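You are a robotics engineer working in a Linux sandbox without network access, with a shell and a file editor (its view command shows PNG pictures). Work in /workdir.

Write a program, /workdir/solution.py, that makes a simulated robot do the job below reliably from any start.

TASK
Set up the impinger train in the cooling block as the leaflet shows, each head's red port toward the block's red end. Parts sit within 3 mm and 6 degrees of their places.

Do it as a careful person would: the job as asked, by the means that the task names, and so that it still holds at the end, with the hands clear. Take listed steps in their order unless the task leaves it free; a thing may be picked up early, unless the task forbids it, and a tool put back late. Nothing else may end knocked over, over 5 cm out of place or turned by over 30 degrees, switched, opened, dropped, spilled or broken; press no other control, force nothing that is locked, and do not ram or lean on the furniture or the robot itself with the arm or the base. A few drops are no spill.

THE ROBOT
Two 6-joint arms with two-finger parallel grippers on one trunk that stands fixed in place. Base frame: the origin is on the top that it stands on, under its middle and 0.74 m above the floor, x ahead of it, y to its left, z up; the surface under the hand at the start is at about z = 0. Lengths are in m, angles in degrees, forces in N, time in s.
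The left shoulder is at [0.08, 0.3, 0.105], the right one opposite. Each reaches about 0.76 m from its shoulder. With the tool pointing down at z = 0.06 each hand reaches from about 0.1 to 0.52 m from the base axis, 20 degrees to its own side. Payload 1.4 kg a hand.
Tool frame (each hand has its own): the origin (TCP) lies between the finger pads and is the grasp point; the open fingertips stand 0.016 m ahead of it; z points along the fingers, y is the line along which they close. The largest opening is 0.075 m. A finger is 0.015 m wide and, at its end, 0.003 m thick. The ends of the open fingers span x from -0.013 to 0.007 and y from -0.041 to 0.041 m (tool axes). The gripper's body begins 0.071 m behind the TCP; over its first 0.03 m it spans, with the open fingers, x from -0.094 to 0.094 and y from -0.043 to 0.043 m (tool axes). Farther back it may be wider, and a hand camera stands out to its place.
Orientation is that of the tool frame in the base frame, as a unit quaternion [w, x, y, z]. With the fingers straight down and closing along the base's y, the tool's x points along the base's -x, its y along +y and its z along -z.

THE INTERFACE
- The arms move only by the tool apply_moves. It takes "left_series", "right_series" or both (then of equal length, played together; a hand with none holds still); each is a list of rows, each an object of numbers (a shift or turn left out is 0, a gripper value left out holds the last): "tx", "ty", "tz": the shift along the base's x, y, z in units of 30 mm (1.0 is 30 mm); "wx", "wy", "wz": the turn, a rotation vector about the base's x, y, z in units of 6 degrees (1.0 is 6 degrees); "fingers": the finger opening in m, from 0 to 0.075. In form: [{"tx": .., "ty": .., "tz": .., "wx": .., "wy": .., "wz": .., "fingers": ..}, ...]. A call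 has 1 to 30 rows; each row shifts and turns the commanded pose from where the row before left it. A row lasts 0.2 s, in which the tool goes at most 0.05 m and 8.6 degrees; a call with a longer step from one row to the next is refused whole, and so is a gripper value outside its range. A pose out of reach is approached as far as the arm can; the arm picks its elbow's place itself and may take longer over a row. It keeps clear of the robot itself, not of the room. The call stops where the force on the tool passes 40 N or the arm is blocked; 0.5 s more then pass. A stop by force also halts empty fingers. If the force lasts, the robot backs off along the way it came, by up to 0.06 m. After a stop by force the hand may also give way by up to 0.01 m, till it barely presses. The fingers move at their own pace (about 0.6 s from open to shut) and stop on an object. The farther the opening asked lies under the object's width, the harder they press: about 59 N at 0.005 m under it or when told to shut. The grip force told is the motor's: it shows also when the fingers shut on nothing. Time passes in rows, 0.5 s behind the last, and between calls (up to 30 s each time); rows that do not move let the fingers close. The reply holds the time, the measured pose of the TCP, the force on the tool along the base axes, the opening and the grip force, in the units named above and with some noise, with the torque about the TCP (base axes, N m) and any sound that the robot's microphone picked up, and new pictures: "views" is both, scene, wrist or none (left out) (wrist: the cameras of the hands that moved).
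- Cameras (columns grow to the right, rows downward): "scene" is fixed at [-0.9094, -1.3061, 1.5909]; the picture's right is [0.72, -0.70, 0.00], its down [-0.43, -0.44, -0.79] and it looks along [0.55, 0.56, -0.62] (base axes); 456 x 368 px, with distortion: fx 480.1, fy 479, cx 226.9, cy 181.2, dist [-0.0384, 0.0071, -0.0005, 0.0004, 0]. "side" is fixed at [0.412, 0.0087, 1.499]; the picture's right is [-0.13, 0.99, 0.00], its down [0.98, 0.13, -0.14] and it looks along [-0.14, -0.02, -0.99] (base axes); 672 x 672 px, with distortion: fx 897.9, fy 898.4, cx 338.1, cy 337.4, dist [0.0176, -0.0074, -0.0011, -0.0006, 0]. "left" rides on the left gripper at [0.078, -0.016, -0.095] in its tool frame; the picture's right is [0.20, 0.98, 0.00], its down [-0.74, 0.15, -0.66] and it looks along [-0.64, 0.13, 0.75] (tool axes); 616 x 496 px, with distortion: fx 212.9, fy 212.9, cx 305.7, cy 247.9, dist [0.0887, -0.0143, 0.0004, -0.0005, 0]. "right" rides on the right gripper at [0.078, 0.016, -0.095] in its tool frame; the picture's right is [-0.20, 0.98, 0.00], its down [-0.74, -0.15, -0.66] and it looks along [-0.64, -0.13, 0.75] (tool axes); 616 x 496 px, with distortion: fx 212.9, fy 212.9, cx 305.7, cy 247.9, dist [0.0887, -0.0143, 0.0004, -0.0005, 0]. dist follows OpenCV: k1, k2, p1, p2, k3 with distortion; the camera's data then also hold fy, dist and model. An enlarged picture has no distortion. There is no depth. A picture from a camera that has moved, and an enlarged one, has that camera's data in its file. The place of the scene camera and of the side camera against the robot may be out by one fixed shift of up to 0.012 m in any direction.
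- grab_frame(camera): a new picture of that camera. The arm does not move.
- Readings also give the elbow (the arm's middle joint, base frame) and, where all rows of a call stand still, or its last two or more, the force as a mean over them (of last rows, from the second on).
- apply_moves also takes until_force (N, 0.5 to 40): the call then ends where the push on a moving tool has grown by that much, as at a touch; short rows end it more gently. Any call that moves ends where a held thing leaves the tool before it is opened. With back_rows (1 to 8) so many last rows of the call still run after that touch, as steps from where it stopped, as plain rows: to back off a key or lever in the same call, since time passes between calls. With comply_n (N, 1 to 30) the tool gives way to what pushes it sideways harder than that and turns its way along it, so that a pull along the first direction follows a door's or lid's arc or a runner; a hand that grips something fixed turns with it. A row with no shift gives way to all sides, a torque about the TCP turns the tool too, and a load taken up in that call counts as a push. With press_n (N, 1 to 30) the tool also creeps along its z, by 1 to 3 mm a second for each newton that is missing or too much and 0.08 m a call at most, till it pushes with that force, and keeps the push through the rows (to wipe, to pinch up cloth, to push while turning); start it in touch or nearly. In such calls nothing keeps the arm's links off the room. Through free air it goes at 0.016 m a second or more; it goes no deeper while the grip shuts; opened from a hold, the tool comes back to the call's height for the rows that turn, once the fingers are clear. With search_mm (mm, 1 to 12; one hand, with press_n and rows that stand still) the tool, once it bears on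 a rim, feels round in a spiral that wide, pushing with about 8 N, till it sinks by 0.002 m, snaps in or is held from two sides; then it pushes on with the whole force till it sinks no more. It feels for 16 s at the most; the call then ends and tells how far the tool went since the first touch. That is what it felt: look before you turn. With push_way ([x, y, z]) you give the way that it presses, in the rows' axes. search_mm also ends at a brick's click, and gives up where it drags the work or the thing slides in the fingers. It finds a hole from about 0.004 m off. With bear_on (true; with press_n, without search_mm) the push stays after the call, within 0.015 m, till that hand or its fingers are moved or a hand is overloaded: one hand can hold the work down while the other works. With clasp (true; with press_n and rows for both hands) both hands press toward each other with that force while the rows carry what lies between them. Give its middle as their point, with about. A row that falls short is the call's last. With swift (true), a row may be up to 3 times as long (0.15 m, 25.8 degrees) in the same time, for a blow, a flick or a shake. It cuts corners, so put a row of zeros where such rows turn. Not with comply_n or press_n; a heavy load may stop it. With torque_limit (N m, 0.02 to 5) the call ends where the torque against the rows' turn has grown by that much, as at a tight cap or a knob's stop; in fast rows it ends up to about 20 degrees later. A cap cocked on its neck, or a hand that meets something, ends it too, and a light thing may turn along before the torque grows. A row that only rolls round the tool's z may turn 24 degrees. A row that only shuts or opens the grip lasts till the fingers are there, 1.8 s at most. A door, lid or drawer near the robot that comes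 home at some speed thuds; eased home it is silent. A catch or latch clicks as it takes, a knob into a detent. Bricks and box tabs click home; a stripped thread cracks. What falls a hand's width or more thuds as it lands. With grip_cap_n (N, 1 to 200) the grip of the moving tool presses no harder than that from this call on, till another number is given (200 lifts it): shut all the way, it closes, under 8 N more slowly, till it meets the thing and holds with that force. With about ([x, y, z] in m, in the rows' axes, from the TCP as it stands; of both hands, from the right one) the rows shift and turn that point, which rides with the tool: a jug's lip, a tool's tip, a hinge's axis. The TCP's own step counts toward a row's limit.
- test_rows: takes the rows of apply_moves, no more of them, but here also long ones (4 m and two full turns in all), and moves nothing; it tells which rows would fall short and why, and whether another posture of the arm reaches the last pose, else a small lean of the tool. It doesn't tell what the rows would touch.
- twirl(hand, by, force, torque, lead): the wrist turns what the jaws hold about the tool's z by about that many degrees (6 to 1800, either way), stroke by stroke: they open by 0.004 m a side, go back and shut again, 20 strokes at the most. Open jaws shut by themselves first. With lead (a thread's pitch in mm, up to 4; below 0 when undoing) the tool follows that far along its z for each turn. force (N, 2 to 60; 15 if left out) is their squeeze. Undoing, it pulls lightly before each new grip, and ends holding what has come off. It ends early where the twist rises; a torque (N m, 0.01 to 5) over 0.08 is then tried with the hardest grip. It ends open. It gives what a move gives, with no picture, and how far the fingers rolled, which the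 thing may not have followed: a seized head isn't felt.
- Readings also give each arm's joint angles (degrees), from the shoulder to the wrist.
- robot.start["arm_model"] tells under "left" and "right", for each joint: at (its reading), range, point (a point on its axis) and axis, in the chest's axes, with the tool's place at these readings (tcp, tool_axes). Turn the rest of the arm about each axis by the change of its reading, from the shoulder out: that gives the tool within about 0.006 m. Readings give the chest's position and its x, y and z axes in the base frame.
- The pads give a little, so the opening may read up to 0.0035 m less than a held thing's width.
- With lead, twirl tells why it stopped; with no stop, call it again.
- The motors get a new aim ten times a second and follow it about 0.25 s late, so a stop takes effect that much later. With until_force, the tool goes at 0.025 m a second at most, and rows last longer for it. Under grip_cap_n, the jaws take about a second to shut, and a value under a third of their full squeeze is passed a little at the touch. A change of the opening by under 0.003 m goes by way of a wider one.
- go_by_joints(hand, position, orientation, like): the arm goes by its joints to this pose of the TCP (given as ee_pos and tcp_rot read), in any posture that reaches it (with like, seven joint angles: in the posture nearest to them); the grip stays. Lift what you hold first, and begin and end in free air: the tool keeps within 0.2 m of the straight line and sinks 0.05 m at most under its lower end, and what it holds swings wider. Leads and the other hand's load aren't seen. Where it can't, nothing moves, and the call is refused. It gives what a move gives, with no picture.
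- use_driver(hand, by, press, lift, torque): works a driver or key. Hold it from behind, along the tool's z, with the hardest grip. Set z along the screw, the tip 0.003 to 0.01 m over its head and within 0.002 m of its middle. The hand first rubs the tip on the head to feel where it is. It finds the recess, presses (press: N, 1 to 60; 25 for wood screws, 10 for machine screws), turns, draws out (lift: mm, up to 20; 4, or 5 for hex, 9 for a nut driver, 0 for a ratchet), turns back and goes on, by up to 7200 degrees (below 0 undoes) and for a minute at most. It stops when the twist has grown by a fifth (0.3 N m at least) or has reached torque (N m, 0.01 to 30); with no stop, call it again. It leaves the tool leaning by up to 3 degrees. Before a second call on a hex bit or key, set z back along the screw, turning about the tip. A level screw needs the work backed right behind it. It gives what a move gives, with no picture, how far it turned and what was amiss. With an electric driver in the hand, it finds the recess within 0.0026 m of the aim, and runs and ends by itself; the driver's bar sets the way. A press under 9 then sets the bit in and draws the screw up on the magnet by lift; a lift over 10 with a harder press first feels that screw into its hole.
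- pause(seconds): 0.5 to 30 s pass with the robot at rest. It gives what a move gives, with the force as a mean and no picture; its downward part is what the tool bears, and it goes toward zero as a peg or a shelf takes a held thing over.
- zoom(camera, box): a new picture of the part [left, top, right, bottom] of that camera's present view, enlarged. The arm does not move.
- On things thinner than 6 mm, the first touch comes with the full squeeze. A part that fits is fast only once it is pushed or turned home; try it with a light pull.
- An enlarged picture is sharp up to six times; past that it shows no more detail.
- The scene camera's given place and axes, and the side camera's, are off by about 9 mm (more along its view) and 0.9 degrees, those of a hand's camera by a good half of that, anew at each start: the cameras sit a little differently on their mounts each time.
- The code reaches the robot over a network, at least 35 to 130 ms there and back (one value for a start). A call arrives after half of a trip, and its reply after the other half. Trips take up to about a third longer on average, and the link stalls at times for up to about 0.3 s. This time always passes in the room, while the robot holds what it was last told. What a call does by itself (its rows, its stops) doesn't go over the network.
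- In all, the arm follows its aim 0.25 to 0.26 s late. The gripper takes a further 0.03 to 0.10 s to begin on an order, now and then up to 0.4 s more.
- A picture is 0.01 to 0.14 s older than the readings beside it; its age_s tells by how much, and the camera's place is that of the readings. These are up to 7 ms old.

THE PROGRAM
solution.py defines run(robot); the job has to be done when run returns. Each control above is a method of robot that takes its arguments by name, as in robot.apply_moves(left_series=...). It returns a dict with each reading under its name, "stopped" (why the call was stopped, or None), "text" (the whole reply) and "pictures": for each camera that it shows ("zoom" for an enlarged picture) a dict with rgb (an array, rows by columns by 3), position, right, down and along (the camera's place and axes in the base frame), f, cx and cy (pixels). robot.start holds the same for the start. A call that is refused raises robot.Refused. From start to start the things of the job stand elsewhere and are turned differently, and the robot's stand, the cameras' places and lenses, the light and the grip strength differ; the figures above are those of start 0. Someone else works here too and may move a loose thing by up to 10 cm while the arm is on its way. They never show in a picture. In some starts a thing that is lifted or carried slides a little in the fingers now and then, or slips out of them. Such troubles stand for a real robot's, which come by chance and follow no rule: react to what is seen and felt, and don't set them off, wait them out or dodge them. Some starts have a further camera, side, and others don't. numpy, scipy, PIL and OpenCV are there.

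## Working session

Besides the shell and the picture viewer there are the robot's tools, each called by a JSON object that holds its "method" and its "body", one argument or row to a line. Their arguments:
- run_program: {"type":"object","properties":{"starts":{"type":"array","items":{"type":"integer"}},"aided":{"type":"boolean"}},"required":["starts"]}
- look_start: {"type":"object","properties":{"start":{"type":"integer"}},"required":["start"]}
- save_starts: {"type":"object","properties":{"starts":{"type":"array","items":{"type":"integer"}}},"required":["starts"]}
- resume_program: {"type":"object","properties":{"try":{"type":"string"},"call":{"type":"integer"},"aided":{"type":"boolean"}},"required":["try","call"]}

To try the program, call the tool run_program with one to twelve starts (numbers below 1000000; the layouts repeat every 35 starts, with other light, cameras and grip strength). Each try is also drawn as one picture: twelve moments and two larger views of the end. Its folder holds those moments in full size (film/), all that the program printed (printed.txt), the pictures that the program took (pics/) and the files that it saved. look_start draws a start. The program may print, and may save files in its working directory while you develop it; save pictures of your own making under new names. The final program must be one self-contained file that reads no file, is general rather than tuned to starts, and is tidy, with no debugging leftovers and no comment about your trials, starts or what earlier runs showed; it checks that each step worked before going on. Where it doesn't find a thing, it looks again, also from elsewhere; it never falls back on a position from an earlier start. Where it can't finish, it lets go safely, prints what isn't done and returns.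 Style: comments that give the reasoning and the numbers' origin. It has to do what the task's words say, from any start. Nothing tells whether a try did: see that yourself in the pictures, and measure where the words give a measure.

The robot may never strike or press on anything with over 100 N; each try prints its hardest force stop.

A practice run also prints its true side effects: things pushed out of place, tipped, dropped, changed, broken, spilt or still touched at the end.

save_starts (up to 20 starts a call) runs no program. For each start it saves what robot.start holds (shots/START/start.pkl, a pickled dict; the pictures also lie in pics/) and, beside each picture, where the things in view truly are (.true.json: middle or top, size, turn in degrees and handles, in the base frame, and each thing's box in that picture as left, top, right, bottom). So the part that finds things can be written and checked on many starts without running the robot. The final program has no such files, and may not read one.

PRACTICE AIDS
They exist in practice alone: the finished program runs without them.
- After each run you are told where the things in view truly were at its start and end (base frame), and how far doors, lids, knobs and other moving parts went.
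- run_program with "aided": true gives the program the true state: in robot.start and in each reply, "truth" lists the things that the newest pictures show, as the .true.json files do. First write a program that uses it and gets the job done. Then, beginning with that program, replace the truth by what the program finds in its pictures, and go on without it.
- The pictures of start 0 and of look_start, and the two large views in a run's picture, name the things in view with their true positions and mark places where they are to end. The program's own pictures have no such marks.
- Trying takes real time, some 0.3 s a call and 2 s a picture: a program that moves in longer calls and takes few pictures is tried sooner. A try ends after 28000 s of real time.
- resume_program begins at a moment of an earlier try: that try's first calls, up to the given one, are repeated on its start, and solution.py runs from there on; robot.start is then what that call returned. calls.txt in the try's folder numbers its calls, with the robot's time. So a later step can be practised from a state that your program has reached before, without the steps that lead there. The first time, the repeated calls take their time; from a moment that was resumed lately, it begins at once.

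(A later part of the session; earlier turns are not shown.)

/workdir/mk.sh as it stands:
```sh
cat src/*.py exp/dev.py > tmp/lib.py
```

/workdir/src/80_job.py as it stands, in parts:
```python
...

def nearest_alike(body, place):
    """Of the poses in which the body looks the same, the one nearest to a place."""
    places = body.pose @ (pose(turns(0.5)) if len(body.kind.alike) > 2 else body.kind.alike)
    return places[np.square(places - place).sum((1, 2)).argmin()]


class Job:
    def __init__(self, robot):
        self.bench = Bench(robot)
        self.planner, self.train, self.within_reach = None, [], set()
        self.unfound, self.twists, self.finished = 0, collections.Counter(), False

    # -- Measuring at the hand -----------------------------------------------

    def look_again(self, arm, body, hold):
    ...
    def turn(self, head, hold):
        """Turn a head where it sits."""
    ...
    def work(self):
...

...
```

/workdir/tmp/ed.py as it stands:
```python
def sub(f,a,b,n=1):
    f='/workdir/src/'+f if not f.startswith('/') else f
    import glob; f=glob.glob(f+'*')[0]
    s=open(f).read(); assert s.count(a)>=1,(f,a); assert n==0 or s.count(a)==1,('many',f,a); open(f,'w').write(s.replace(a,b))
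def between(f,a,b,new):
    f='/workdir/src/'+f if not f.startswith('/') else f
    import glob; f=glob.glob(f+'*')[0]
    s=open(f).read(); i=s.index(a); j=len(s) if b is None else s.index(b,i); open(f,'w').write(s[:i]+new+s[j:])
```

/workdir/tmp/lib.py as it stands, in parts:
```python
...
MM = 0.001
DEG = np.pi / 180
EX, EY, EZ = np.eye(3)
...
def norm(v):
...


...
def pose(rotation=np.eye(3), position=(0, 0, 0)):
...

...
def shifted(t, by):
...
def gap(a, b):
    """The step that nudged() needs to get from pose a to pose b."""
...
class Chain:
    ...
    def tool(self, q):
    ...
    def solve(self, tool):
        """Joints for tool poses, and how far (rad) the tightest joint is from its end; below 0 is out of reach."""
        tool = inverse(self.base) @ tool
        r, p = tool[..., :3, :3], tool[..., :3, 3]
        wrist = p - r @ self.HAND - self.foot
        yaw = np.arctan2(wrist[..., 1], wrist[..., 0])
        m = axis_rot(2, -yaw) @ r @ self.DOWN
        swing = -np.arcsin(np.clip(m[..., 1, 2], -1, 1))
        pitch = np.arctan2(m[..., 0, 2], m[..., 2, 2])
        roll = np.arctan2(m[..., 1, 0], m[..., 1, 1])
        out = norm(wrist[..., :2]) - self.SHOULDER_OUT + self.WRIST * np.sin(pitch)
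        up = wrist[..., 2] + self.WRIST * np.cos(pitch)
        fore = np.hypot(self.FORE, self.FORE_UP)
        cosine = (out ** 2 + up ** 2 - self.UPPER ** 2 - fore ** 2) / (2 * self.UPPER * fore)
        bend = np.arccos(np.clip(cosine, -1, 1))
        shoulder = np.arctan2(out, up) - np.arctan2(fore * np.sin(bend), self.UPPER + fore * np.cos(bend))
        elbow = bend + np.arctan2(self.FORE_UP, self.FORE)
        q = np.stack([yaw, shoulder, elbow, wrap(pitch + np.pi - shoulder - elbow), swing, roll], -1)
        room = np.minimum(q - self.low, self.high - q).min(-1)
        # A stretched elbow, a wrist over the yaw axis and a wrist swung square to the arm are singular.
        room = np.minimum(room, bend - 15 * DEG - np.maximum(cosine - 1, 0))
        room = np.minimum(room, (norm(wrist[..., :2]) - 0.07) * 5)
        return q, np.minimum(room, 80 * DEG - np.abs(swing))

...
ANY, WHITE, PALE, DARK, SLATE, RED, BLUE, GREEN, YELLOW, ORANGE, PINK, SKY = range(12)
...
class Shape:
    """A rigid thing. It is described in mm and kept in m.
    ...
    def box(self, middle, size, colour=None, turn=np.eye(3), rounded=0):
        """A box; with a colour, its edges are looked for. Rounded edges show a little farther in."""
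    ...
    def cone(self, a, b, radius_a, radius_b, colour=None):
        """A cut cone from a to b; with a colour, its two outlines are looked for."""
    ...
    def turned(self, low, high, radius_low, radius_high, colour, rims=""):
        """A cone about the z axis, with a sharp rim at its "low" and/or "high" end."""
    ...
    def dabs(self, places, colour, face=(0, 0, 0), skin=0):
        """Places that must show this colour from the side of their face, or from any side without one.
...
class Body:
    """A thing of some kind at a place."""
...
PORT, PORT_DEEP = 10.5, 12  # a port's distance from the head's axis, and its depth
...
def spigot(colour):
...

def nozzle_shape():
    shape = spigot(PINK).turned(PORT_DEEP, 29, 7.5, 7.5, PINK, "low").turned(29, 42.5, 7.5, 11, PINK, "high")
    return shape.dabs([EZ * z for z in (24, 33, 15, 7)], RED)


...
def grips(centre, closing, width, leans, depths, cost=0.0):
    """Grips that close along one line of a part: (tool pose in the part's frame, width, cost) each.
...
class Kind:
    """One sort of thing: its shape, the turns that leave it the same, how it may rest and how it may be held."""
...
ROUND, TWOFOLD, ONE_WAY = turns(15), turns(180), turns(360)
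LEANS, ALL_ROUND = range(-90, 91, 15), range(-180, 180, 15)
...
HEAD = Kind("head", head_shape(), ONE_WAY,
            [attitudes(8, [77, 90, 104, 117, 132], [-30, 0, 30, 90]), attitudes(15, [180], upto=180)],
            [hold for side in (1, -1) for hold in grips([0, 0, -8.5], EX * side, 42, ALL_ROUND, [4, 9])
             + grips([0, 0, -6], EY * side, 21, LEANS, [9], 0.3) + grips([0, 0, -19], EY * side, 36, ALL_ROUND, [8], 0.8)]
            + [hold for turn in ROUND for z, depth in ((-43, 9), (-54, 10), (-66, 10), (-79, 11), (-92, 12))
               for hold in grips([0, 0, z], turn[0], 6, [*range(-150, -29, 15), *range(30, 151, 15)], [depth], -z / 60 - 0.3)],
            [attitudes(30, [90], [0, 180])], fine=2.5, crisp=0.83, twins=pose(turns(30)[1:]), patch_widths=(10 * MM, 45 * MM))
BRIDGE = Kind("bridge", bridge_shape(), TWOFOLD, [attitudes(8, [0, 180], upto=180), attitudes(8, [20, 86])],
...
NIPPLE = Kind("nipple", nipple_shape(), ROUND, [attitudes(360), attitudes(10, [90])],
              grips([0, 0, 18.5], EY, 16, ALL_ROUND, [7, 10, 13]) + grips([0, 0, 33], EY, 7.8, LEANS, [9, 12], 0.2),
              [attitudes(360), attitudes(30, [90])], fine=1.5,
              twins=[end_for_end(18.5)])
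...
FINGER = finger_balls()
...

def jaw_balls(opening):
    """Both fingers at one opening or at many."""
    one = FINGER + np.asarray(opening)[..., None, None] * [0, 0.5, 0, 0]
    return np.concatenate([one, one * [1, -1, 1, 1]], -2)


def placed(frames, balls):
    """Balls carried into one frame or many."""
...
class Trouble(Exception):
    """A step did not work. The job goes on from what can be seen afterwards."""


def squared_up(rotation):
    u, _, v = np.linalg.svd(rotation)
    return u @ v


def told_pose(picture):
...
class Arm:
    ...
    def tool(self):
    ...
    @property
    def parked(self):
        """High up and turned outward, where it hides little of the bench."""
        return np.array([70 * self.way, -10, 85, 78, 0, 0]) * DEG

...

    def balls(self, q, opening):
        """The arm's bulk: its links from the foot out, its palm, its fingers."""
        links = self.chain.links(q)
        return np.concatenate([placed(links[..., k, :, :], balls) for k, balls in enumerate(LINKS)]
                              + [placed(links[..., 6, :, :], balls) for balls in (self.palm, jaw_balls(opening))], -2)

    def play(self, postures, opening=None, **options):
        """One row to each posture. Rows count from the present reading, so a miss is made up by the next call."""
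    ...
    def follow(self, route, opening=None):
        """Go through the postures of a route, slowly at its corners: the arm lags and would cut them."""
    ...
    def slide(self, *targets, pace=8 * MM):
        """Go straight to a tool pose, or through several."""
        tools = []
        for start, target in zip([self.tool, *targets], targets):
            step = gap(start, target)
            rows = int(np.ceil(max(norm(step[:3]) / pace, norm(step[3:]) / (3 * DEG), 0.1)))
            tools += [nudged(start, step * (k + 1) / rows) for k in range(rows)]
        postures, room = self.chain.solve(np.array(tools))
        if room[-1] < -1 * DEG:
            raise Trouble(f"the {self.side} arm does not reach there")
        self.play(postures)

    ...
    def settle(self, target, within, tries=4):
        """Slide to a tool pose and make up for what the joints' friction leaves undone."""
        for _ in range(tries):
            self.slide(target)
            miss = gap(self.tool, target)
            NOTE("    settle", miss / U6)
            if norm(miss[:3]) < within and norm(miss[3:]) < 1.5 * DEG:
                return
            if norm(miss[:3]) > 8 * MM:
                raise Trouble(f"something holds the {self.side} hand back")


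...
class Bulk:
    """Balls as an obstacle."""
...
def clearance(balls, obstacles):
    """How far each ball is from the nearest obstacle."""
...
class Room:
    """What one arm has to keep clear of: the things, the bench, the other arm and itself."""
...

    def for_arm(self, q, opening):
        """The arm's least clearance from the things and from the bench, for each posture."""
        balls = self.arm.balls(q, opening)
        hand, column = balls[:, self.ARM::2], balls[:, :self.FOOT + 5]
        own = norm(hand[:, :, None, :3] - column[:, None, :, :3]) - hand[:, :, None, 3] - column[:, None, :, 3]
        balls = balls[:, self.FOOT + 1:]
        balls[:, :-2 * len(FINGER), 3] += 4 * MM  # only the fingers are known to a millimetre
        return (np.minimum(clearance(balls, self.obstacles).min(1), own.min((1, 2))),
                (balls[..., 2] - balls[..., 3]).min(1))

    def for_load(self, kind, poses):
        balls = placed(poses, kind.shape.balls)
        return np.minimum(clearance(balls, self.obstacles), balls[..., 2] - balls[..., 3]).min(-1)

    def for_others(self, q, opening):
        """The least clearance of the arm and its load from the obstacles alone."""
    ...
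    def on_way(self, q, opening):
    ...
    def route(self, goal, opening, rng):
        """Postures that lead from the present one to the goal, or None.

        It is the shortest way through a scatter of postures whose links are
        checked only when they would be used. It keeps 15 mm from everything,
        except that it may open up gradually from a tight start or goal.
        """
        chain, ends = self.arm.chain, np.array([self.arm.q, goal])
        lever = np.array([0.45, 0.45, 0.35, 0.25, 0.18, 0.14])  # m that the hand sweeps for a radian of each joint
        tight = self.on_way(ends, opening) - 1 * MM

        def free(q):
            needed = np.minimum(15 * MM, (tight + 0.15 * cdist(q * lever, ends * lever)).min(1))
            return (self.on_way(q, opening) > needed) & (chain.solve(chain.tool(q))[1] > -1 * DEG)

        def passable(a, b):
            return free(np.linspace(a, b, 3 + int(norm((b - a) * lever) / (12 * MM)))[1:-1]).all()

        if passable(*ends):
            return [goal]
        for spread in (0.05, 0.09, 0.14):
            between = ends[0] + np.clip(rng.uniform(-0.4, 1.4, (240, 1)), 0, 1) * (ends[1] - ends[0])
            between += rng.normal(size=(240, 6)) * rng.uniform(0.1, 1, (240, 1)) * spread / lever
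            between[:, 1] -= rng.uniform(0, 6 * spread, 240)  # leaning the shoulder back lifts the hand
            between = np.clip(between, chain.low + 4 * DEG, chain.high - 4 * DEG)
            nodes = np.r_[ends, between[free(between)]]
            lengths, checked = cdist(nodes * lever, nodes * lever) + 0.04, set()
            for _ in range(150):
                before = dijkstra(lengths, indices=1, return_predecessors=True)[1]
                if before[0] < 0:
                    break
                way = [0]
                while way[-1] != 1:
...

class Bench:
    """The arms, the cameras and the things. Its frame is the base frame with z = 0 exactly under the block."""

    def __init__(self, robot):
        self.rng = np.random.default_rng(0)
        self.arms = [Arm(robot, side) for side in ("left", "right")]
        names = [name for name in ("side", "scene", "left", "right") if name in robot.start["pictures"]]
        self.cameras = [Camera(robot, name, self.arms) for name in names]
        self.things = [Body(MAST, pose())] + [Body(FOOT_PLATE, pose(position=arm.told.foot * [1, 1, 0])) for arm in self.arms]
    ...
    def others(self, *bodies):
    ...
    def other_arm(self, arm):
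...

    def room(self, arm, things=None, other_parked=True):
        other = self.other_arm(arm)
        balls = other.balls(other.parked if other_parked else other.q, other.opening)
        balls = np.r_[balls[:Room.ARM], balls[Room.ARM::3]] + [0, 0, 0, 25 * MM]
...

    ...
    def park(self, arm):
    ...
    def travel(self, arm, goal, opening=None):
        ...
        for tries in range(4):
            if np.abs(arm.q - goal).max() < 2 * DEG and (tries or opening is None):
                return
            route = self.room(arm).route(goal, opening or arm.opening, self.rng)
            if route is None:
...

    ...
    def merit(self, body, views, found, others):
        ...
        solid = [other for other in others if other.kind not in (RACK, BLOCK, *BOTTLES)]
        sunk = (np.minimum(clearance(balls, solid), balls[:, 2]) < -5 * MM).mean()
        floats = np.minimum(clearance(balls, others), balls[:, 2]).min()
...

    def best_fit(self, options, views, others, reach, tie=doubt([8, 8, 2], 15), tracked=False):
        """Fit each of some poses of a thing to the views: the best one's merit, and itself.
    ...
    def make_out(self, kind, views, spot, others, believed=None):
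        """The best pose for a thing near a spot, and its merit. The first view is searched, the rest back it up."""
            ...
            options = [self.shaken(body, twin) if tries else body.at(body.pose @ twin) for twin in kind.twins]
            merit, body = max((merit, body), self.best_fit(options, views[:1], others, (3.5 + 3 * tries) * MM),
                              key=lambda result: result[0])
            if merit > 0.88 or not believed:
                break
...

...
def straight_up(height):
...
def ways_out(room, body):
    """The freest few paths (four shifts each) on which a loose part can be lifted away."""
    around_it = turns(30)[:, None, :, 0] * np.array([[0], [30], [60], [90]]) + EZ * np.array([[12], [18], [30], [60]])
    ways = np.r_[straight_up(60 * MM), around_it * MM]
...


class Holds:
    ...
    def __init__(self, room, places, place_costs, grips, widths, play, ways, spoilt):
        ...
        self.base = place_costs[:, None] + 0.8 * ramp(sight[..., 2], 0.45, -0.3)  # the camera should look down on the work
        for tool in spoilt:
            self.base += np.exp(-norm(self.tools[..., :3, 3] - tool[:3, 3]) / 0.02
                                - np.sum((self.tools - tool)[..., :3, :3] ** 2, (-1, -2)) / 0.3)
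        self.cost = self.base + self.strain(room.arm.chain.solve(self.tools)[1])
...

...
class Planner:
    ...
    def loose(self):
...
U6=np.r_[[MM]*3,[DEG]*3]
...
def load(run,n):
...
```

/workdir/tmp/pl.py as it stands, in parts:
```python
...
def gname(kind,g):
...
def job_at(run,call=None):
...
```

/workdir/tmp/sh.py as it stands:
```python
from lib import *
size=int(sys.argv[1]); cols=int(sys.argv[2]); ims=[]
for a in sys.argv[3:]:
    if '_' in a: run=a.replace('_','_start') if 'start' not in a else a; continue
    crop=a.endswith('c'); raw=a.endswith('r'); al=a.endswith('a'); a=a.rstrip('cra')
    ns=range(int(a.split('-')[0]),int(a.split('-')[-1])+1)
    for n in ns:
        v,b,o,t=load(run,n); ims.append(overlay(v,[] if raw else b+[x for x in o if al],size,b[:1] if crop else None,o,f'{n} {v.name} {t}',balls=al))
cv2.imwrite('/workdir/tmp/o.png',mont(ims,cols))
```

```bash
cd /workdir; for r in 12 16 17; do echo == $r; grep -v settle runs/017_start$r/note.txt | grep -n -B3 TROUBLE | sed 's/  */ /g' | cut -c1-170 | head -42; done; cd tmp; python3 sh.py 400 4 017_9 243-246
```

```text
== 12
110- 238 415 47 c153 TAKE yellow bottle [255.7 157.05 50.56] right cost 0.22 w 32 [ 70. 33. 71. 50. -15. -28.] [ 0. 0. 60.]
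111- 252 428 47 c157 again 0.51 [ 1.95 7.22 -2.58 2.47 -2.42 0.23] ['#97']
112- 255 433 48 c159 inspect left 0.94 ['#98']
113: 255 433 48 c159 TROUBLE the yellow bottle was not where it had been
114- 255 433 48 c159 TAKE yellow bottle [253.19 159.56 50.57] right cost 0.22 w 32 [65. 33. 71. 48. 14. 24.] [ 0. 0. 60.]
115- 262 441 48 c162 again 0.56 [ 2.6 6.17 3.13 0.06 -0.51 0.16] ['#99']
116- 276 452 48 c166 inspect left 1.04 ['#100']
117: 276 452 48 c166 TROUBLE the yellow bottle was not where it had been
--
159- 428 666 56 c263 INSERT 5 head cost 2.12 facing 105 [-27. 13. 140. -63. -48. -0.]
160- 433 677 57 c265 refit 0.60 0.76 [ 0.3 -0.74 1.22 0.16 -0.04 -0.03] #133
161- 433 678 57 c266 unlocated 0 #134
162: 433 678 57 c266 TROUBLE the place of the head is not to be seen
163- 433 678 57 c266 INSERT 5 head cost 2.84 facing 120 [-33. 8. 147. -65. -27. -0.]
164- 436 684 57 c268 refit 0 0.84 [ 0.2 -0.25 0.31 -0.09 0.05 -0.03] #135
165- 436 685 57 c269 unlocated 0 #136
166: 436 685 57 c269 TROUBLE the place of the head is not to be seen
--
169- 461 717 58 c280 inspect right 1.02 ['#138']
170- 461 718 59 c280 TAKE head [146.93 -42.7 18.65] left cost 2.88 w 42 [-98. 41. 84. 68. 29. -44.] [ 0. 0. 60.]
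171- 474 730 59 c285 again 0.88 [ 5.13 -2.55 -1.35 78.73 45.37 -0.71] ['#139', '#140']
172: 474 730 59 c285 TROUBLE the head lies otherwise than it seemed
173- 474 730 60 c285 TAKE head [152.45 -45.91 19.06] left cost 2.93 w 21 [-95. 31. 92. 58. 19. -53.] [ 0. 0. 60.]
174- 478 736 60 c288 again 1.05 [ 0.82 0.77 3.49 -78.83 -45.21 -0.47] ['#141', '#142']
175: 478 736 60 c288 TROUBLE the head lies otherwise than it seemed
--
244- 797 1193 83 c468 refit 0 0.89 [-0.6 -0.42 0.18 -0.21 0.27 -0.05] #196
245- 797 1195 83 c469 refit 0 0.90 [-0.03 0.05 0.02 -0.12 -0.03 -0.09] #197
246- 797 1195 83 c469 measure [0.9 0.98] [0.82] off [-3.67 2. 97.89] tilt 1.0 arm [-2.14 0.91 -0.72] yaw [105.02] left#198
247: 805 1208 83 c475 TROUBLE something holds the left hand back
--
272- 908 1358 90 c535 inspect left 0.85 ['#216']
273- 908 1359 91 c535 TAKE head [364.01 146.26 16.6 ] left cost 3.44 w 42 [ 2. 34. 97. 67. -27. 77.] [ 0. 0. 60.]
274- 914 1367 92 c538 again 0.76 [-2.01 -0.23 -2.97 16.7 92.82 -1.52] ['#217', '#218']
275: 914 1367 92 c538 TROUBLE the head lies otherwise than it seemed
276- 914 1368 93 c538 TAKE head [361.8 146.08 14.34] left cost 2.49 w 6 [-44. 12. 126. 25. 28. -57.] [ 0. 0. 60.]
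277- 924 1379 94 c542 again 1.05 [ 4.25 0.98 4.21 -16.31 -92.44 0.68] ['#219', '#220']
278: 924 1379 94 c542 TROUBLE the head lies otherwise than it seemed
279- 924 1380 95 c542 TAKE head [365.98 147.06 17.17] left cost 4.43 w 42 [ 1. 34. 96. 68. -27. 77.] [ 0. 0. 60.]
280- 934 1392 96 c546 again 0.75 [ -3.97 0.45 -3.59 -17.41 -86.71 0.93] ['#221', '#222']
281: 934 1392 96 c546 TROUBLE the head lies otherwise than it seemed
282- 934 1394 97 c546 TAKE head [362.29 147.47 14.96] left cost 4.90 w 21 [ -4. 31. 94. 69. -14. 83.] [ 0. 0. 60.]
== 16
143- 346 604 57 c248 TAKE head [ 219.02 -393.9 18.65] right cost 2.49 w 42 [-84. -2. 142. 55. 25. -57.] [-90. 0. 60.]
144- 357 614 58 c251 neighbour head stand 0.32 [-1.65 4.55 -0.39 0.01 0.03 0.5 ] #123
145- 357 618 59 c253 again 0.74 [ -1.5 2.7 -4.54 -64.67 -47.43 -0.71] ['#124', '#125']
146: 357 618 59 c253 TROUBLE the head lies otherwise than it seemed
--
151- 378 644 60 c265 INSERT 5 head cost 2.25 facing -120 [ 25. -9. 144. -27. 33. 10.]
152- 391 668 60 c269 refit 0 0.95 [-0.02 0.5 0.21 -0.08 0.24 0.01] #129
153- 391 670 60 c270 unlocated 0 #130
154: 391 670 60 c270 TROUBLE the place of the head is not to be seen
155- 391 670 60 c270 INSERT 5 head cost 2.66 facing -165 [ 50. -9. 144. -27. -34. -10.]
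156- 394 677 61 c272 refit 0 0.93 [ 0.09 -0.01 -0.2 -0.1 0.03 -0.02] #131
157- 394 678 61 c273 unlocated 0 #132
158: 394 678 61 c273 TROUBLE the place of the head is not to be seen
159- 394 678 61 c273 INSERT 5 head cost 3.16 facing -135 [ 33. -13. 148. -30. 11. 3.]
160- 397 686 61 c275 refit 0 0.93 [-0.05 -0.1 0.14 0.15 0.08 -0. ] #133
161- 397 687 61 c276 unlocated 0 #134
162: 397 687 61 c276 TROUBLE the place of the head is not to be seen
--
189- 492 836 64 c336 measure [1.01 1.05] [1.11 1.09] off [-0.37 0.04 0.41] tilt 0.3 arm [ 0.54 -0.1 0.07] yaw [0.08] right#152 scene#153
190- 492 838 66 c336 TAKE head [ 217.71 -391.48 15.44] right cost 3.32 w 21 [-73. -3. 138. 59. 12. -71.] [ 0. 0. 60.]
191- 504 853 68 c340 again 0.92 [-0.15 -0.91 5.1 65.08 47.94 0.57] ['#154', '#155']
192: 504 853 68 c340 TROUBLE the head lies otherwise than it seemed
--
205- 561 937 78 c376 refit 0.60 0.76 [ 0.93 0.09 0.13 0. -0.1 0.1 ] #164
206- 569 949 79 c382 inspect left 1.02 ['#165']
207- 569 949 79 c382 TAKE head [174.92 129.44 19.57] right cost 1.48 w 42 [ 98. 34. 94. 46. -31. 80.] [ 0. 0. 60.]
208: 569 952 81 c382 TROUBLE there is no free way for the right arm
--
211- 580 966 82 c390 width 41.70 [ 0.46 -1.28 0.8 -0.46 0.23 -0.04]
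212- 583 971 82 c392 refit 0 0.84 [-0.46 -1.39 0.15 -0.39 0.08 -0.04] #168
213- 583 971 82 c392 INSERT 6 head cost 1.47 facing 15 [-72. 58. 56. 57. 75. -99.]
214: 595 995 82 c396 TROUBLE the left arm does not get there
215- 595 995 82 c396 INSERT 6 head cost 2.47 facing 15 [-72. 58. 56. 57. 75. -99.]
216: 601 1005 82 c400 TROUBLE the left arm does not get there
--
219- 621 1043 84 c411 inspect left 1.00 ['#170']
220- 621 1043 84 c411 TAKE head [202.64 139.73 19.15] left cost 1.82 w 42 [-81. -31. 156. 41. 12. -98.] [ 0. 0. 60.]
221- 627 1052 85 c414 again 1.06 [ 1.63 -0.89 -1.41 0.45 -0.61 -0.3 ] ['#171', '#172']
222: 634 1058 85 c420 TROUBLE something holds the left hand back
== 17
154- 424 678 54 c272 INSERT 5 head cost 2.38 facing -135 [ 62. 27. 103. -23. -16. -5.]
155- 439 704 56 c276 refit 0 0.88 [-0.22 -0.38 0.44 0.21 0.25 -0.01] #137
156- 439 705 56 c277 unlocated 0 #138
157: 439 705 56 c277 TROUBLE the place of the head is not to be seen
--
212- 635 1016 74 c399 refit 0 0.98 [-0.27 0.11 0.11 -0.09 0.13 -0.09] #179
213- 648 1032 74 c408 inspect left 1.00 ['#180']
214- 648 1033 74 c408 TAKE head [150.16 127.3 18.76] left cost 2.87 w 42 [-118. -5. 144. 49. 30. -50.] [ 0. 0. 60.]
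215: 663 1048 75 c414 TROUBLE the left arm does not get there
216- 663 1049 76 c414 TAKE head [150.16 127.3 18.76] left cost 3.87 w 42 [-118. -5. 144. 49. 30. -50.] [ 0. 0. 60.]
217: 668 1054 76 c418 TROUBLE the left arm does not get there
--
224- 698 1096 80 c439 inspect left 1.00 ['#185']
225- 698 1098 81 c439 TAKE head [297.14 470.49 16.19] left cost 3.35 w 42 [ -2. -6. 147. 30. 31. -88.] [ 0. 0. 60.]
226- 705 1105 82 c441 again 0.94 [ 2.38 -1.39 -1.53 -0.34 82.6 0.81] ['#186']
227: 705 1105 82 c441 TROUBLE the head lies otherwise than it seemed
228- 705 1107 83 c441 TAKE head [299.47 469.1 15. ] left cost 2.76 w 6 [ 69. 3. 159. -17. -56. 40.] [ 0. 0. 60.]
229: 705 1108 85 c441 TROUBLE there is no free way for the left arm
230- 705 1110 87 c441 TAKE head [299.47 469.1 15. ] left cost 4.22 w 21 [ 8. -18. 151. 27. 13. -98.] [ 0. 0. 60.]
231- 713 1118 87 c443 again 0.96 [ -1.4 1.11 2.45 -0.25 -82.04 -0.5 ] ['#187']
232: 713 1118 87 c443 TROUBLE the head lies otherwise than it seemed
```

View /workdir/tmp/o.png

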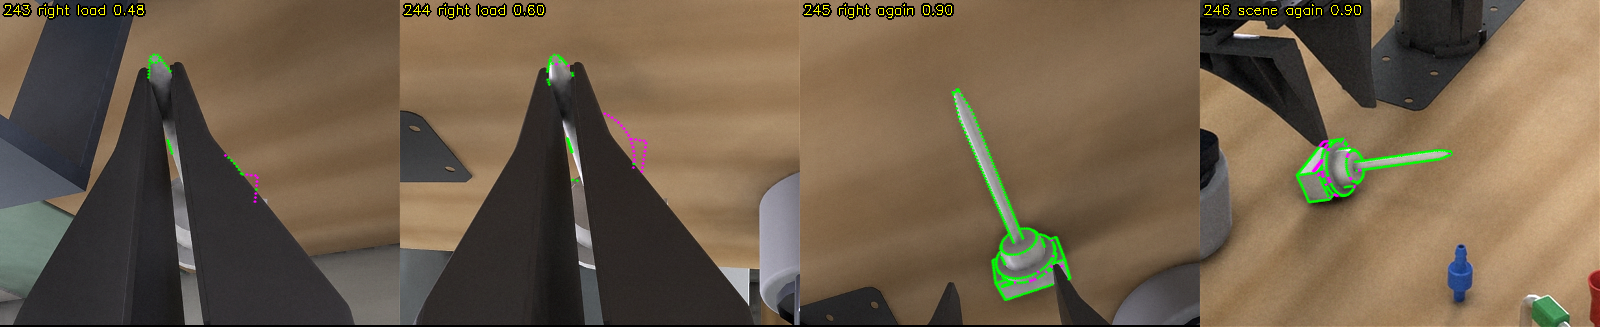

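```bash
cd /workdir/tmp; python3 sh.py 400 4 017_12 139c 141c 217c 219c 221c 198 ; cp o.png o1.png; python3 sh.py 400 4 017_16 124c 154c; cp o.png o2.png;  python3 sh.py 400 4 017_17 185c 186c 187c; python3 -c "
import cv2,numpy as np
L=[cv2.imread(f) for f in ('o1.png','o2.png','o.png')]; w=max(i.shape[1] for i in L)
cv2.imwrite('o.png',np.vstack([np.pad(i,((0,0),(0,w-i.shape[1]),(0,0))) for i in L]))"; python3 mv.py 017_start12 466 476 | cut -c1-330
```

```text
467 left 26 [ 216.7 -269.   144.3  -13.7 -107.5  -95.4] q [47.6, 23.1, 0.0, 70.9, 31.5, 65.8, -13.9] pos [ 377.2 -134.2  222.3] F [-0.9, 2.2, -1.2] w 0.0415 None left joints allow a turn about the tool's z of: [100.0, -130.0]
470 left 1 [ 3.8 -2.2 -3.  -0.6 -0.8 -0. ] q [47.5, 23.4, 0.0, 71.4, 29.5, 66.0, -14.2] pos [ 382.3 -137.4  221.4] F [3.1, -3.4, 2.5] w 0.0415 None left joints allow a turn about the tool's z of: [100.0, -130.0]
471 left 1 [-1.3  1.  -2.1  0.1  0.4 -0.2] q [47.7, 23.4, 0.0, 72.3, 29.2, 66.1, -14.2] pos [ 380.7 -137.   216. ] F [3.6, -2.7, 1.4] w 0.0415 None left joints allow a turn about the tool's z of: [100.0, -130.0]
472 left 1 [ 0.3  0.6  3.3 -0.4 -0.  -0.1] q [47.5, 23.4, 0.0, 72.2, 29.3, 65.9, -14.2] pos [ 381.3 -136.4  215.8] F [-1.1, 0.5, -1.8] w 0.0415 None left joints allow a turn about the tool's z of: [100.0, -130.0]
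473 left 1 [-0.3  0.   3.5 -0.3 -0.2 -0.2] q [47.5, 23.4, 0.0, 71.9, 29.5, 65.5, -14.2] pos [ 380.1 -137.3  217.9] F [1.3, 0.0, -0.3] w 0.0415 None left joints allow a turn about the tool's z of: [100.0, -130.0]
474 left 10 [  1.1   0.4 -77.6  -0.1  -0.1   0.3] q [47.4, 22.8, 0.0, 89.2, 12.0, 65.6, -14.2] pos [ 381.5 -136.3  148.3] F [3.4, -2.8, 1.2] w 0.0415 None left joints allow a turn about the tool's z of: [100.0, -130.0]
475 left 10 [-0.3  0.5 75.8 -0.   0.  -0. ] q [47.2, 22.8, 0.0, 72.8, 28.9, 65.5, -14.3] pos [ 381.9 -134.2  218.7] F [-6.9, 5.4, -4.8] w 0.0415 None left joints allow a turn about the tool's z of: [100.0, -130.0]
476 left 14 [-5.2 -5.   8.  -2.1 -2.  59.8] q [64.1, 31.2, 0.0, 56.6, 43.2, 131.1, 28.2] pos [ 377.7 -140.   230.7] F [0.2, -1.5, 0.5] w 0.0415 None left joints allow a turn about the tool's z of: [150.0, -90.0]
```

View /workdir/tmp/o.png

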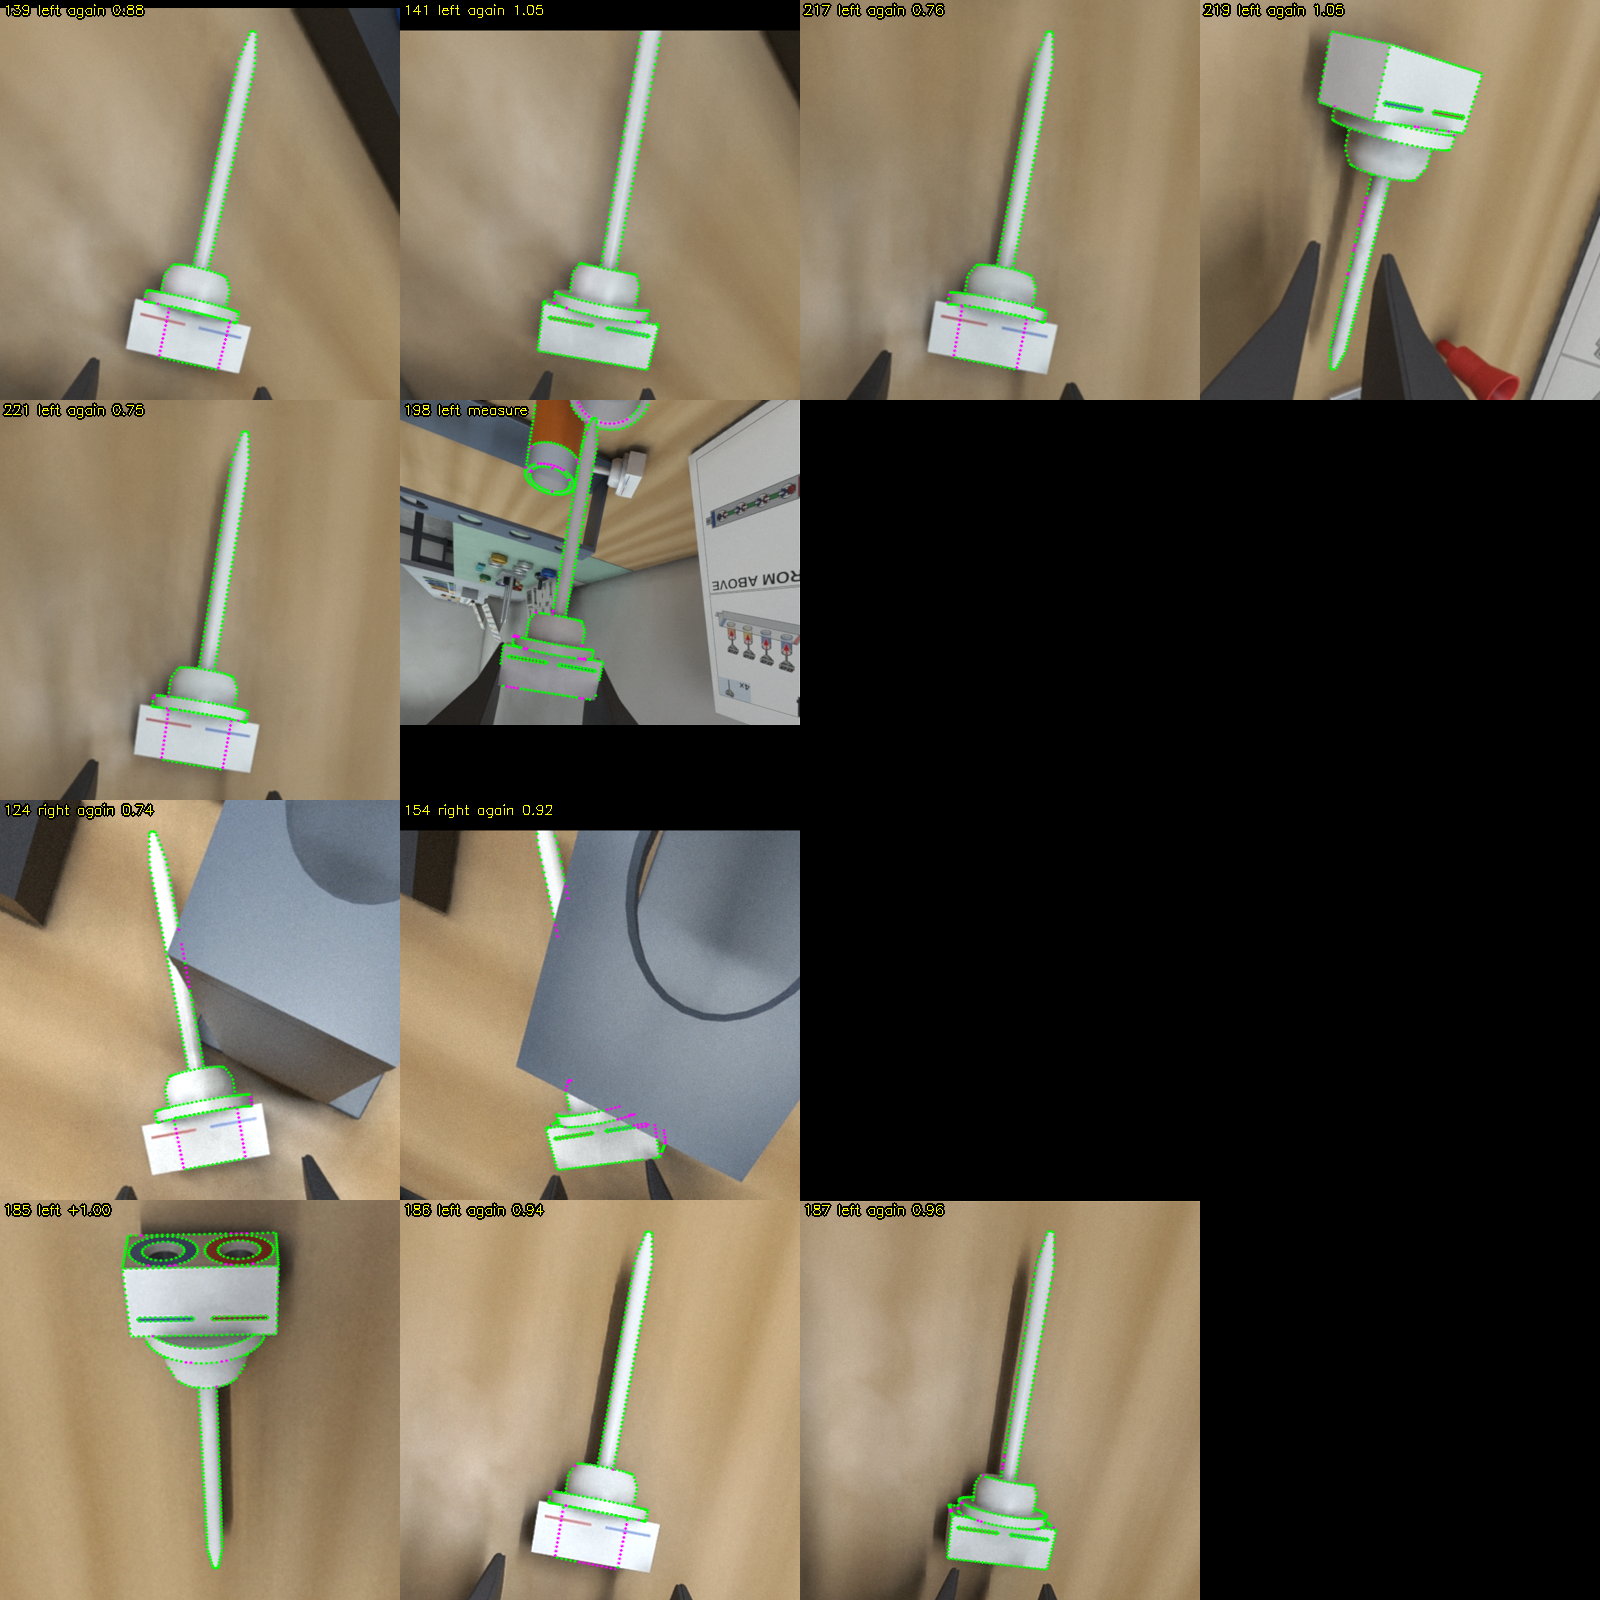

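```bash
cd /workdir/tmp; cat > p1.py <<'E'
from ed import *
# things
sub('30_','''def nozzle_shape():
    shape = spigot(PINK).turned(PORT_DEEP, 29, 7.5, 7.5, PINK, "low").turned(29, 42.5, 7.5, 11, PINK, "high")''','''def nozzle_shape():
    shape = spigot(RED).turned(PORT_DEEP, 29, 7.5, 7.5, RED, "low").turned(29, 42.5, 7.5, 11, RED, "high")''')
sub('30_','grips([0, 0, 33], EY, 7.8, LEANS, [9, 12], 0.2)','grips([0, 0, 35.5], EY, 7.8, LEANS, [12], -0.3)')
sub('30_','''+ grips([0, 0, -19], EY * side, 36, ALL_ROUND, [8], 0.8)]
''','''+ grips([0, 0, -19], EY * side, 36, ALL_ROUND, [8], 0.8)
             + grips([0, 0, -16], EZ * side, 32, ALL_ROUND, [20.5], -0.5)]
            + [hold for turn in ROUND for hold in grips([0, 0, -29.5], turn[0], 25.2, [60, 75, 90, -60, -75, -90], [10], 1.5)]
''')
# body
sub('35_','''

def jaw_balls''','''# The robot refuses to bring a hand into this space round its feet and its mast (mapped with test_rows).
OWN_SPACE = Body(Kind("own space", Shape().box([60, 300, 30], [92, 216, 76]).box([60, -300, 30], [92, 216, 76])
                      .box([0, 0, 33], [110, 110, 66]).cone([0, 0, 79], [-330, 0, 850], 42, 66)
                      .dabs([[0, 0, 0]], ANY), ONE_WAY, []), pose())


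def jaw_balls''')
sub('10_','80 * DEG - np.abs(swing)','76 * DEG - np.abs(swing)')
# arm
sub('50_','''    def balls(self, q, opening):
        """The arm's bulk: its links from the foot out, its palm, its fingers."""
        links = self.chain.links(q)''','''    def balls(self, q, opening, as_read=False):
        """The arm's bulk: its links from the foot out, its palm, its fingers."""
        links = self.told.links(q - self.slip) if as_read else self.chain.links(q)''')
sub('50_','''        if room[-1] < -1 * DEG:
            raise Trouble(f"the {self.side} arm does not reach there")
        self.play(postures)''','''        if room[-1] < -6 * DEG:
            raise Trouble(f"the {self.side} arm does not reach there")
        self.play(np.clip(postures, self.told.low + self.slip, self.told.high + self.slip))''')
sub('50_','''        for _ in range(tries):
            self.slide(target)''','''        for before in range(tries):
            self.slide(target)''')
sub('50_','''            if norm(miss[:3]) > 8 * MM:
''','''            if norm(miss[:3]) > (8 if before else 13) * MM:  # friction alone leaves up to 9 mm of a long move undone
''')
sub('50_','''    """A step did not work. The job goes on from what can be seen afterwards."""
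''','''    """A step did not work. The job goes on from what can be seen afterwards."""
    blame = 2.5  # added to the cost of the grip that was being tried


class Surprise(Trouble):
    """A thing is not as it was believed to be, which is hardly the fault of the grip."""
    blame = 0.5
''')
# room
between('55_','    def for_arm','    def for_load','''    def for_itself(self, q, opening):
        """The hand's clearance from the robot's body as the robot reckons it, by its readings."""
        balls = self.arm.balls(q, opening, as_read=True)
        balls[:, self.ARM:-2 * len(FINGER), 3] += 4 * MM
        hand, column = balls[:, self.ARM::2], balls[:, :self.FOOT + 5]
        apart = norm(hand[:, :, None, :3] - column[:, None, :, :3]) - hand[:, :, None, 3] - column[:, None, :, 3]
        return np.minimum(apart.min((1, 2)) - 3 * MM, clearance(balls[:, self.ARM - 4:], [OWN_SPACE]).min(1))

    def for_arm(self, q, opening):
        """The arm's least clearance from the things and from the bench, for each posture."""
        balls = self.arm.balls(q, opening)[:, self.FOOT + 1:]
        balls[:, :-2 * len(FINGER), 3] += 4 * MM  # only the fingers are known to a millimetre
        return (np.minimum(clearance(balls, self.obstacles).min(1), self.for_itself(q, opening)),
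                (balls[..., 2] - balls[..., 3]).min(1))

''')
between('55_','        tight = self.on_way(ends','        def passable','''        # What the arm seems to touch at the start is no excuse for coming close to anything else.
        touched = [obstacle for obstacle in self.obstacles if Room(self.arm, [obstacle]).for_others(ends[:1], opening)[0] < 2 * MM]
        gauges = [Room(self.arm, [obstacle for obstacle in self.obstacles if obstacle not in touched]).on_way]
        gauges += [Room(self.arm, [obstacle]).for_others for obstacle in touched]
        tights = [gauge(ends, opening) - 1 * MM for gauge in gauges]

        def free(q):
            result = chain.solve(chain.tool(q))[1] > min(-1 * DEG, chain.solve(chain.tool(ends[0]))[1] - 1 * DEG)
            for gauge, tight in zip(gauges, tights):
                result &= gauge(q, opening) > np.minimum(15 * MM, (tight + 0.15 * cdist(q * lever, ends * lever)).min(1))
            return result

''')
sub('55_','''        for spread in (0.05, 0.09, 0.14):
''','''        tools = chain.tool(ends)
        exits = [shifted(tools, EZ * up - tools[:, :3, 2] * back) for up in (0, 0.03, 0.08) for back in (0, 0.03, 0.08) if up or back]
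        for spread in (0.05, 0.09, 0.14):
''')
sub('55_','''            between = np.clip(between, chain.low''','''            between = np.clip(np.r_[between, chain.solve(np.concatenate(exits))[0]], chain.low''')
# bench
between('60_','    def room(self','    def park','''    def other_bulk(self, arm, parked):
        """The other arm as an obstacle. Its foot is fixed; the rest may be 25 mm from where it is believed."""
        other = self.other_arm(arm)
        balls = other.balls(other.parked if parked else other.q, other.opening)
        balls[Room.FOOT:, 3] += 25 * MM
        return Bulk(np.r_[balls[:Room.ARM], balls[Room.ARM::3]])

    def room(self, arm, things=None, other_parked=True):
        things = self.others(arm.load) if things is None else things
        return Room(arm, things + self.unknown + [self.other_bulk(arm, other_parked)])

    def make_way(self, arm, postures, opening):
        """Moves are planned as if the other arm were parked; park that only if it is in the way of these postures."""
        if Room(arm, [self.other_bulk(arm, False)]).for_others(postures, opening).min() < 20 * MM:
            self.park(self.other_arm(arm))

    def go(self, arm, route, opening):
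        self.make_way(arm, np.concatenate([np.linspace(a, b, 25) for a, b in zip([arm.q, *route], route)]), opening)
        arm.follow(route, opening)

''')
sub('60_','''            if np.abs(arm.q - goal).max() < 2 * DEG and (tries or opening is None):
''','''            miss = gap(arm.tool, arm.chain.tool(goal))
            if norm(miss[:3]) < 12 * MM and norm(miss[3:]) < 3 * DEG and (tries or opening is None):
''')
sub('60_','''sunk = (np.minimum(clearance(balls, solid), balls[:, 2]) < -5 * MM).mean()''','''sunk = (np.minimum(clearance(balls, solid), balls[:, 2] + 5 * MM) < -5 * MM).mean()''')
sub('60_','''            merit, body = max((merit, body), self.best_fit(options, views[:1], others, (3.5 + 3 * tries) * MM),
                              key=lambda result: result[0])
''','''            rival = self.best_fit(options, views[:1], others, (3.5 + 3 * tries) * MM)
            known = believed and norm(gap(believed.pose, nearest_alike(body, believed.pose))[3:]) < 10 * DEG
            if rival[0] > merit + (0.08 if known else 0):  # a pose that an earlier picture gave too is the likelier
                merit, body = rival
''')
s=open('../src/80_job.py').read(); i=s.index('def nearest_alike'); j=s.index('class Job'); na=s[i:j]
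sub('80_',na,''); sub('60_','class Bench:',na+'class Bench:')
# plan
sub('70_','''    around_it = turns''','''    if room.for_load(body.kind, body.pose) < -7 * MM:  # it sticks in a hole
        return straight_up(70 * MM)
    around_it = turns''')
sub('70_','''        for tool in spoilt:
            self.base += np.exp(-norm(self.tools[..., :3, 3] - tool[:3, 3]) / 0.02
                                - np.sum(''','''        for tool, blame in spoilt:
            self.base += blame * np.exp(-norm(self.tools[..., :3, 3] - tool[:3, 3]) / 0.02
                                        - np.sum(''')
E
python3 p1.py; cd ..; sh mk.sh; cd tmp; cat > t49.py <<'E'
from pl import *
for run in ['017_start14','017_start12','017_start18']:
    job=job_at(run,0); P=job.planner
    for t in P.loose():
        room=job.bench.room(job.bench.arms[0],job.bench.others(t)); c=clearance(placed(t.pose,t.shape.balls),room.obstacles).min()
        if c<0: print(run,t.kind.name,t.middle/MM,'%.1f'%(c/MM),ways_out(room,t)[:,-1]/MM)
job=job_at('017_start12',0); b=job.bench
for run,n in [('017_start12',139),('017_start12',217),('017_start12',221),('017_start16',124),('017_start17',186),('017_start12',97),('017_start12',99)]:
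    v,B,O,t=load(run,n); m,s=b.make_out(B[0].kind,[v],B[0].middle,O); print(run,n,t,'%.2f'%m,gap(B[0].pose,nearest_alike(s,B[0].pose))/U6)
print(len(HEAD.grips),collections.Counter(np.round(HEAD.widths/MM)),collections.Counter(np.round(NIPPLE.widths/MM)),[gname(NIPPLE,g)+'=%.1f'%NIPPLE.grip_costs[g] for g in range(len(NIPPLE.grips)) if NIPPLE.widths[g]<.01])
E
python3 t49.py
```

```text
017_start14 bridge [ 399.91 -236.52   26.48] -22.8 [[ 0.  0. 70.]]
017_start14 bridge [396.36  77.4    3.99] -4.5 [[45.   77.94 60.  ]
 [77.94 45.   60.  ]
 [90.    0.   60.  ]]
017_start12 nipple [253.18 -46.89  28.67] -13.1 [[ 0.  0. 70.]]
017_start18 nozzle [ 325.82 -184.26    6.9 ] -0.2 [[-45.    77.94  60.  ]
 [-45.   -77.94  60.  ]]
017_start18 head [ 339.71 -189.28   57.41] -16.5 [[ 0.  0. 70.]]
017_start12 139 again 0.88 1.09 [ -1.19   0.79   3.79 -79.1  -44.65  -0.59]
017_start12 217 again 0.76 1.06 [  0.89   0.41   3.15 -16.53 -91.78   0.64]
017_start12 221 again 0.75 1.06 [ 0.84  0.38  3.16 17.33 87.22 -1.08]
017_start16 124 again 0.74 1.03 [-0.2  -1.2   5.17 65.41 48.66  0.22]
017_start17 186 again 0.94 1.12 [ -0.76  -0.38   2.64  -0.37 -82.04  -0.53]
017_start12 97 again 0.51 0.43 [-11.63  -9.64  22.2  -60.63  71.66   0.62]
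017_start12 99 again 0.56 0.79 [-0.33 -1.19  1.55  1.11  0.6   0.02]
1658 Counter({np.float64(6.0): 1432, np.float64(42.0): 96, np.float64(36.0): 48, np.float64(32.0): 48, np.float64(25.0): 24, np.float64(21.0): 10}) Counter({np.float64(16.0): 72, np.float64(8.0): 11}) ['8:60=1.5', '8:45=2.6', '8:30=2.6', '8:15=1.8', '8:0=1.1', '8:15=1.1', '8:30=1.1', '8:45=1.1', '8:60=1.1', '8:75=1.1', '8:90=1.1']
```

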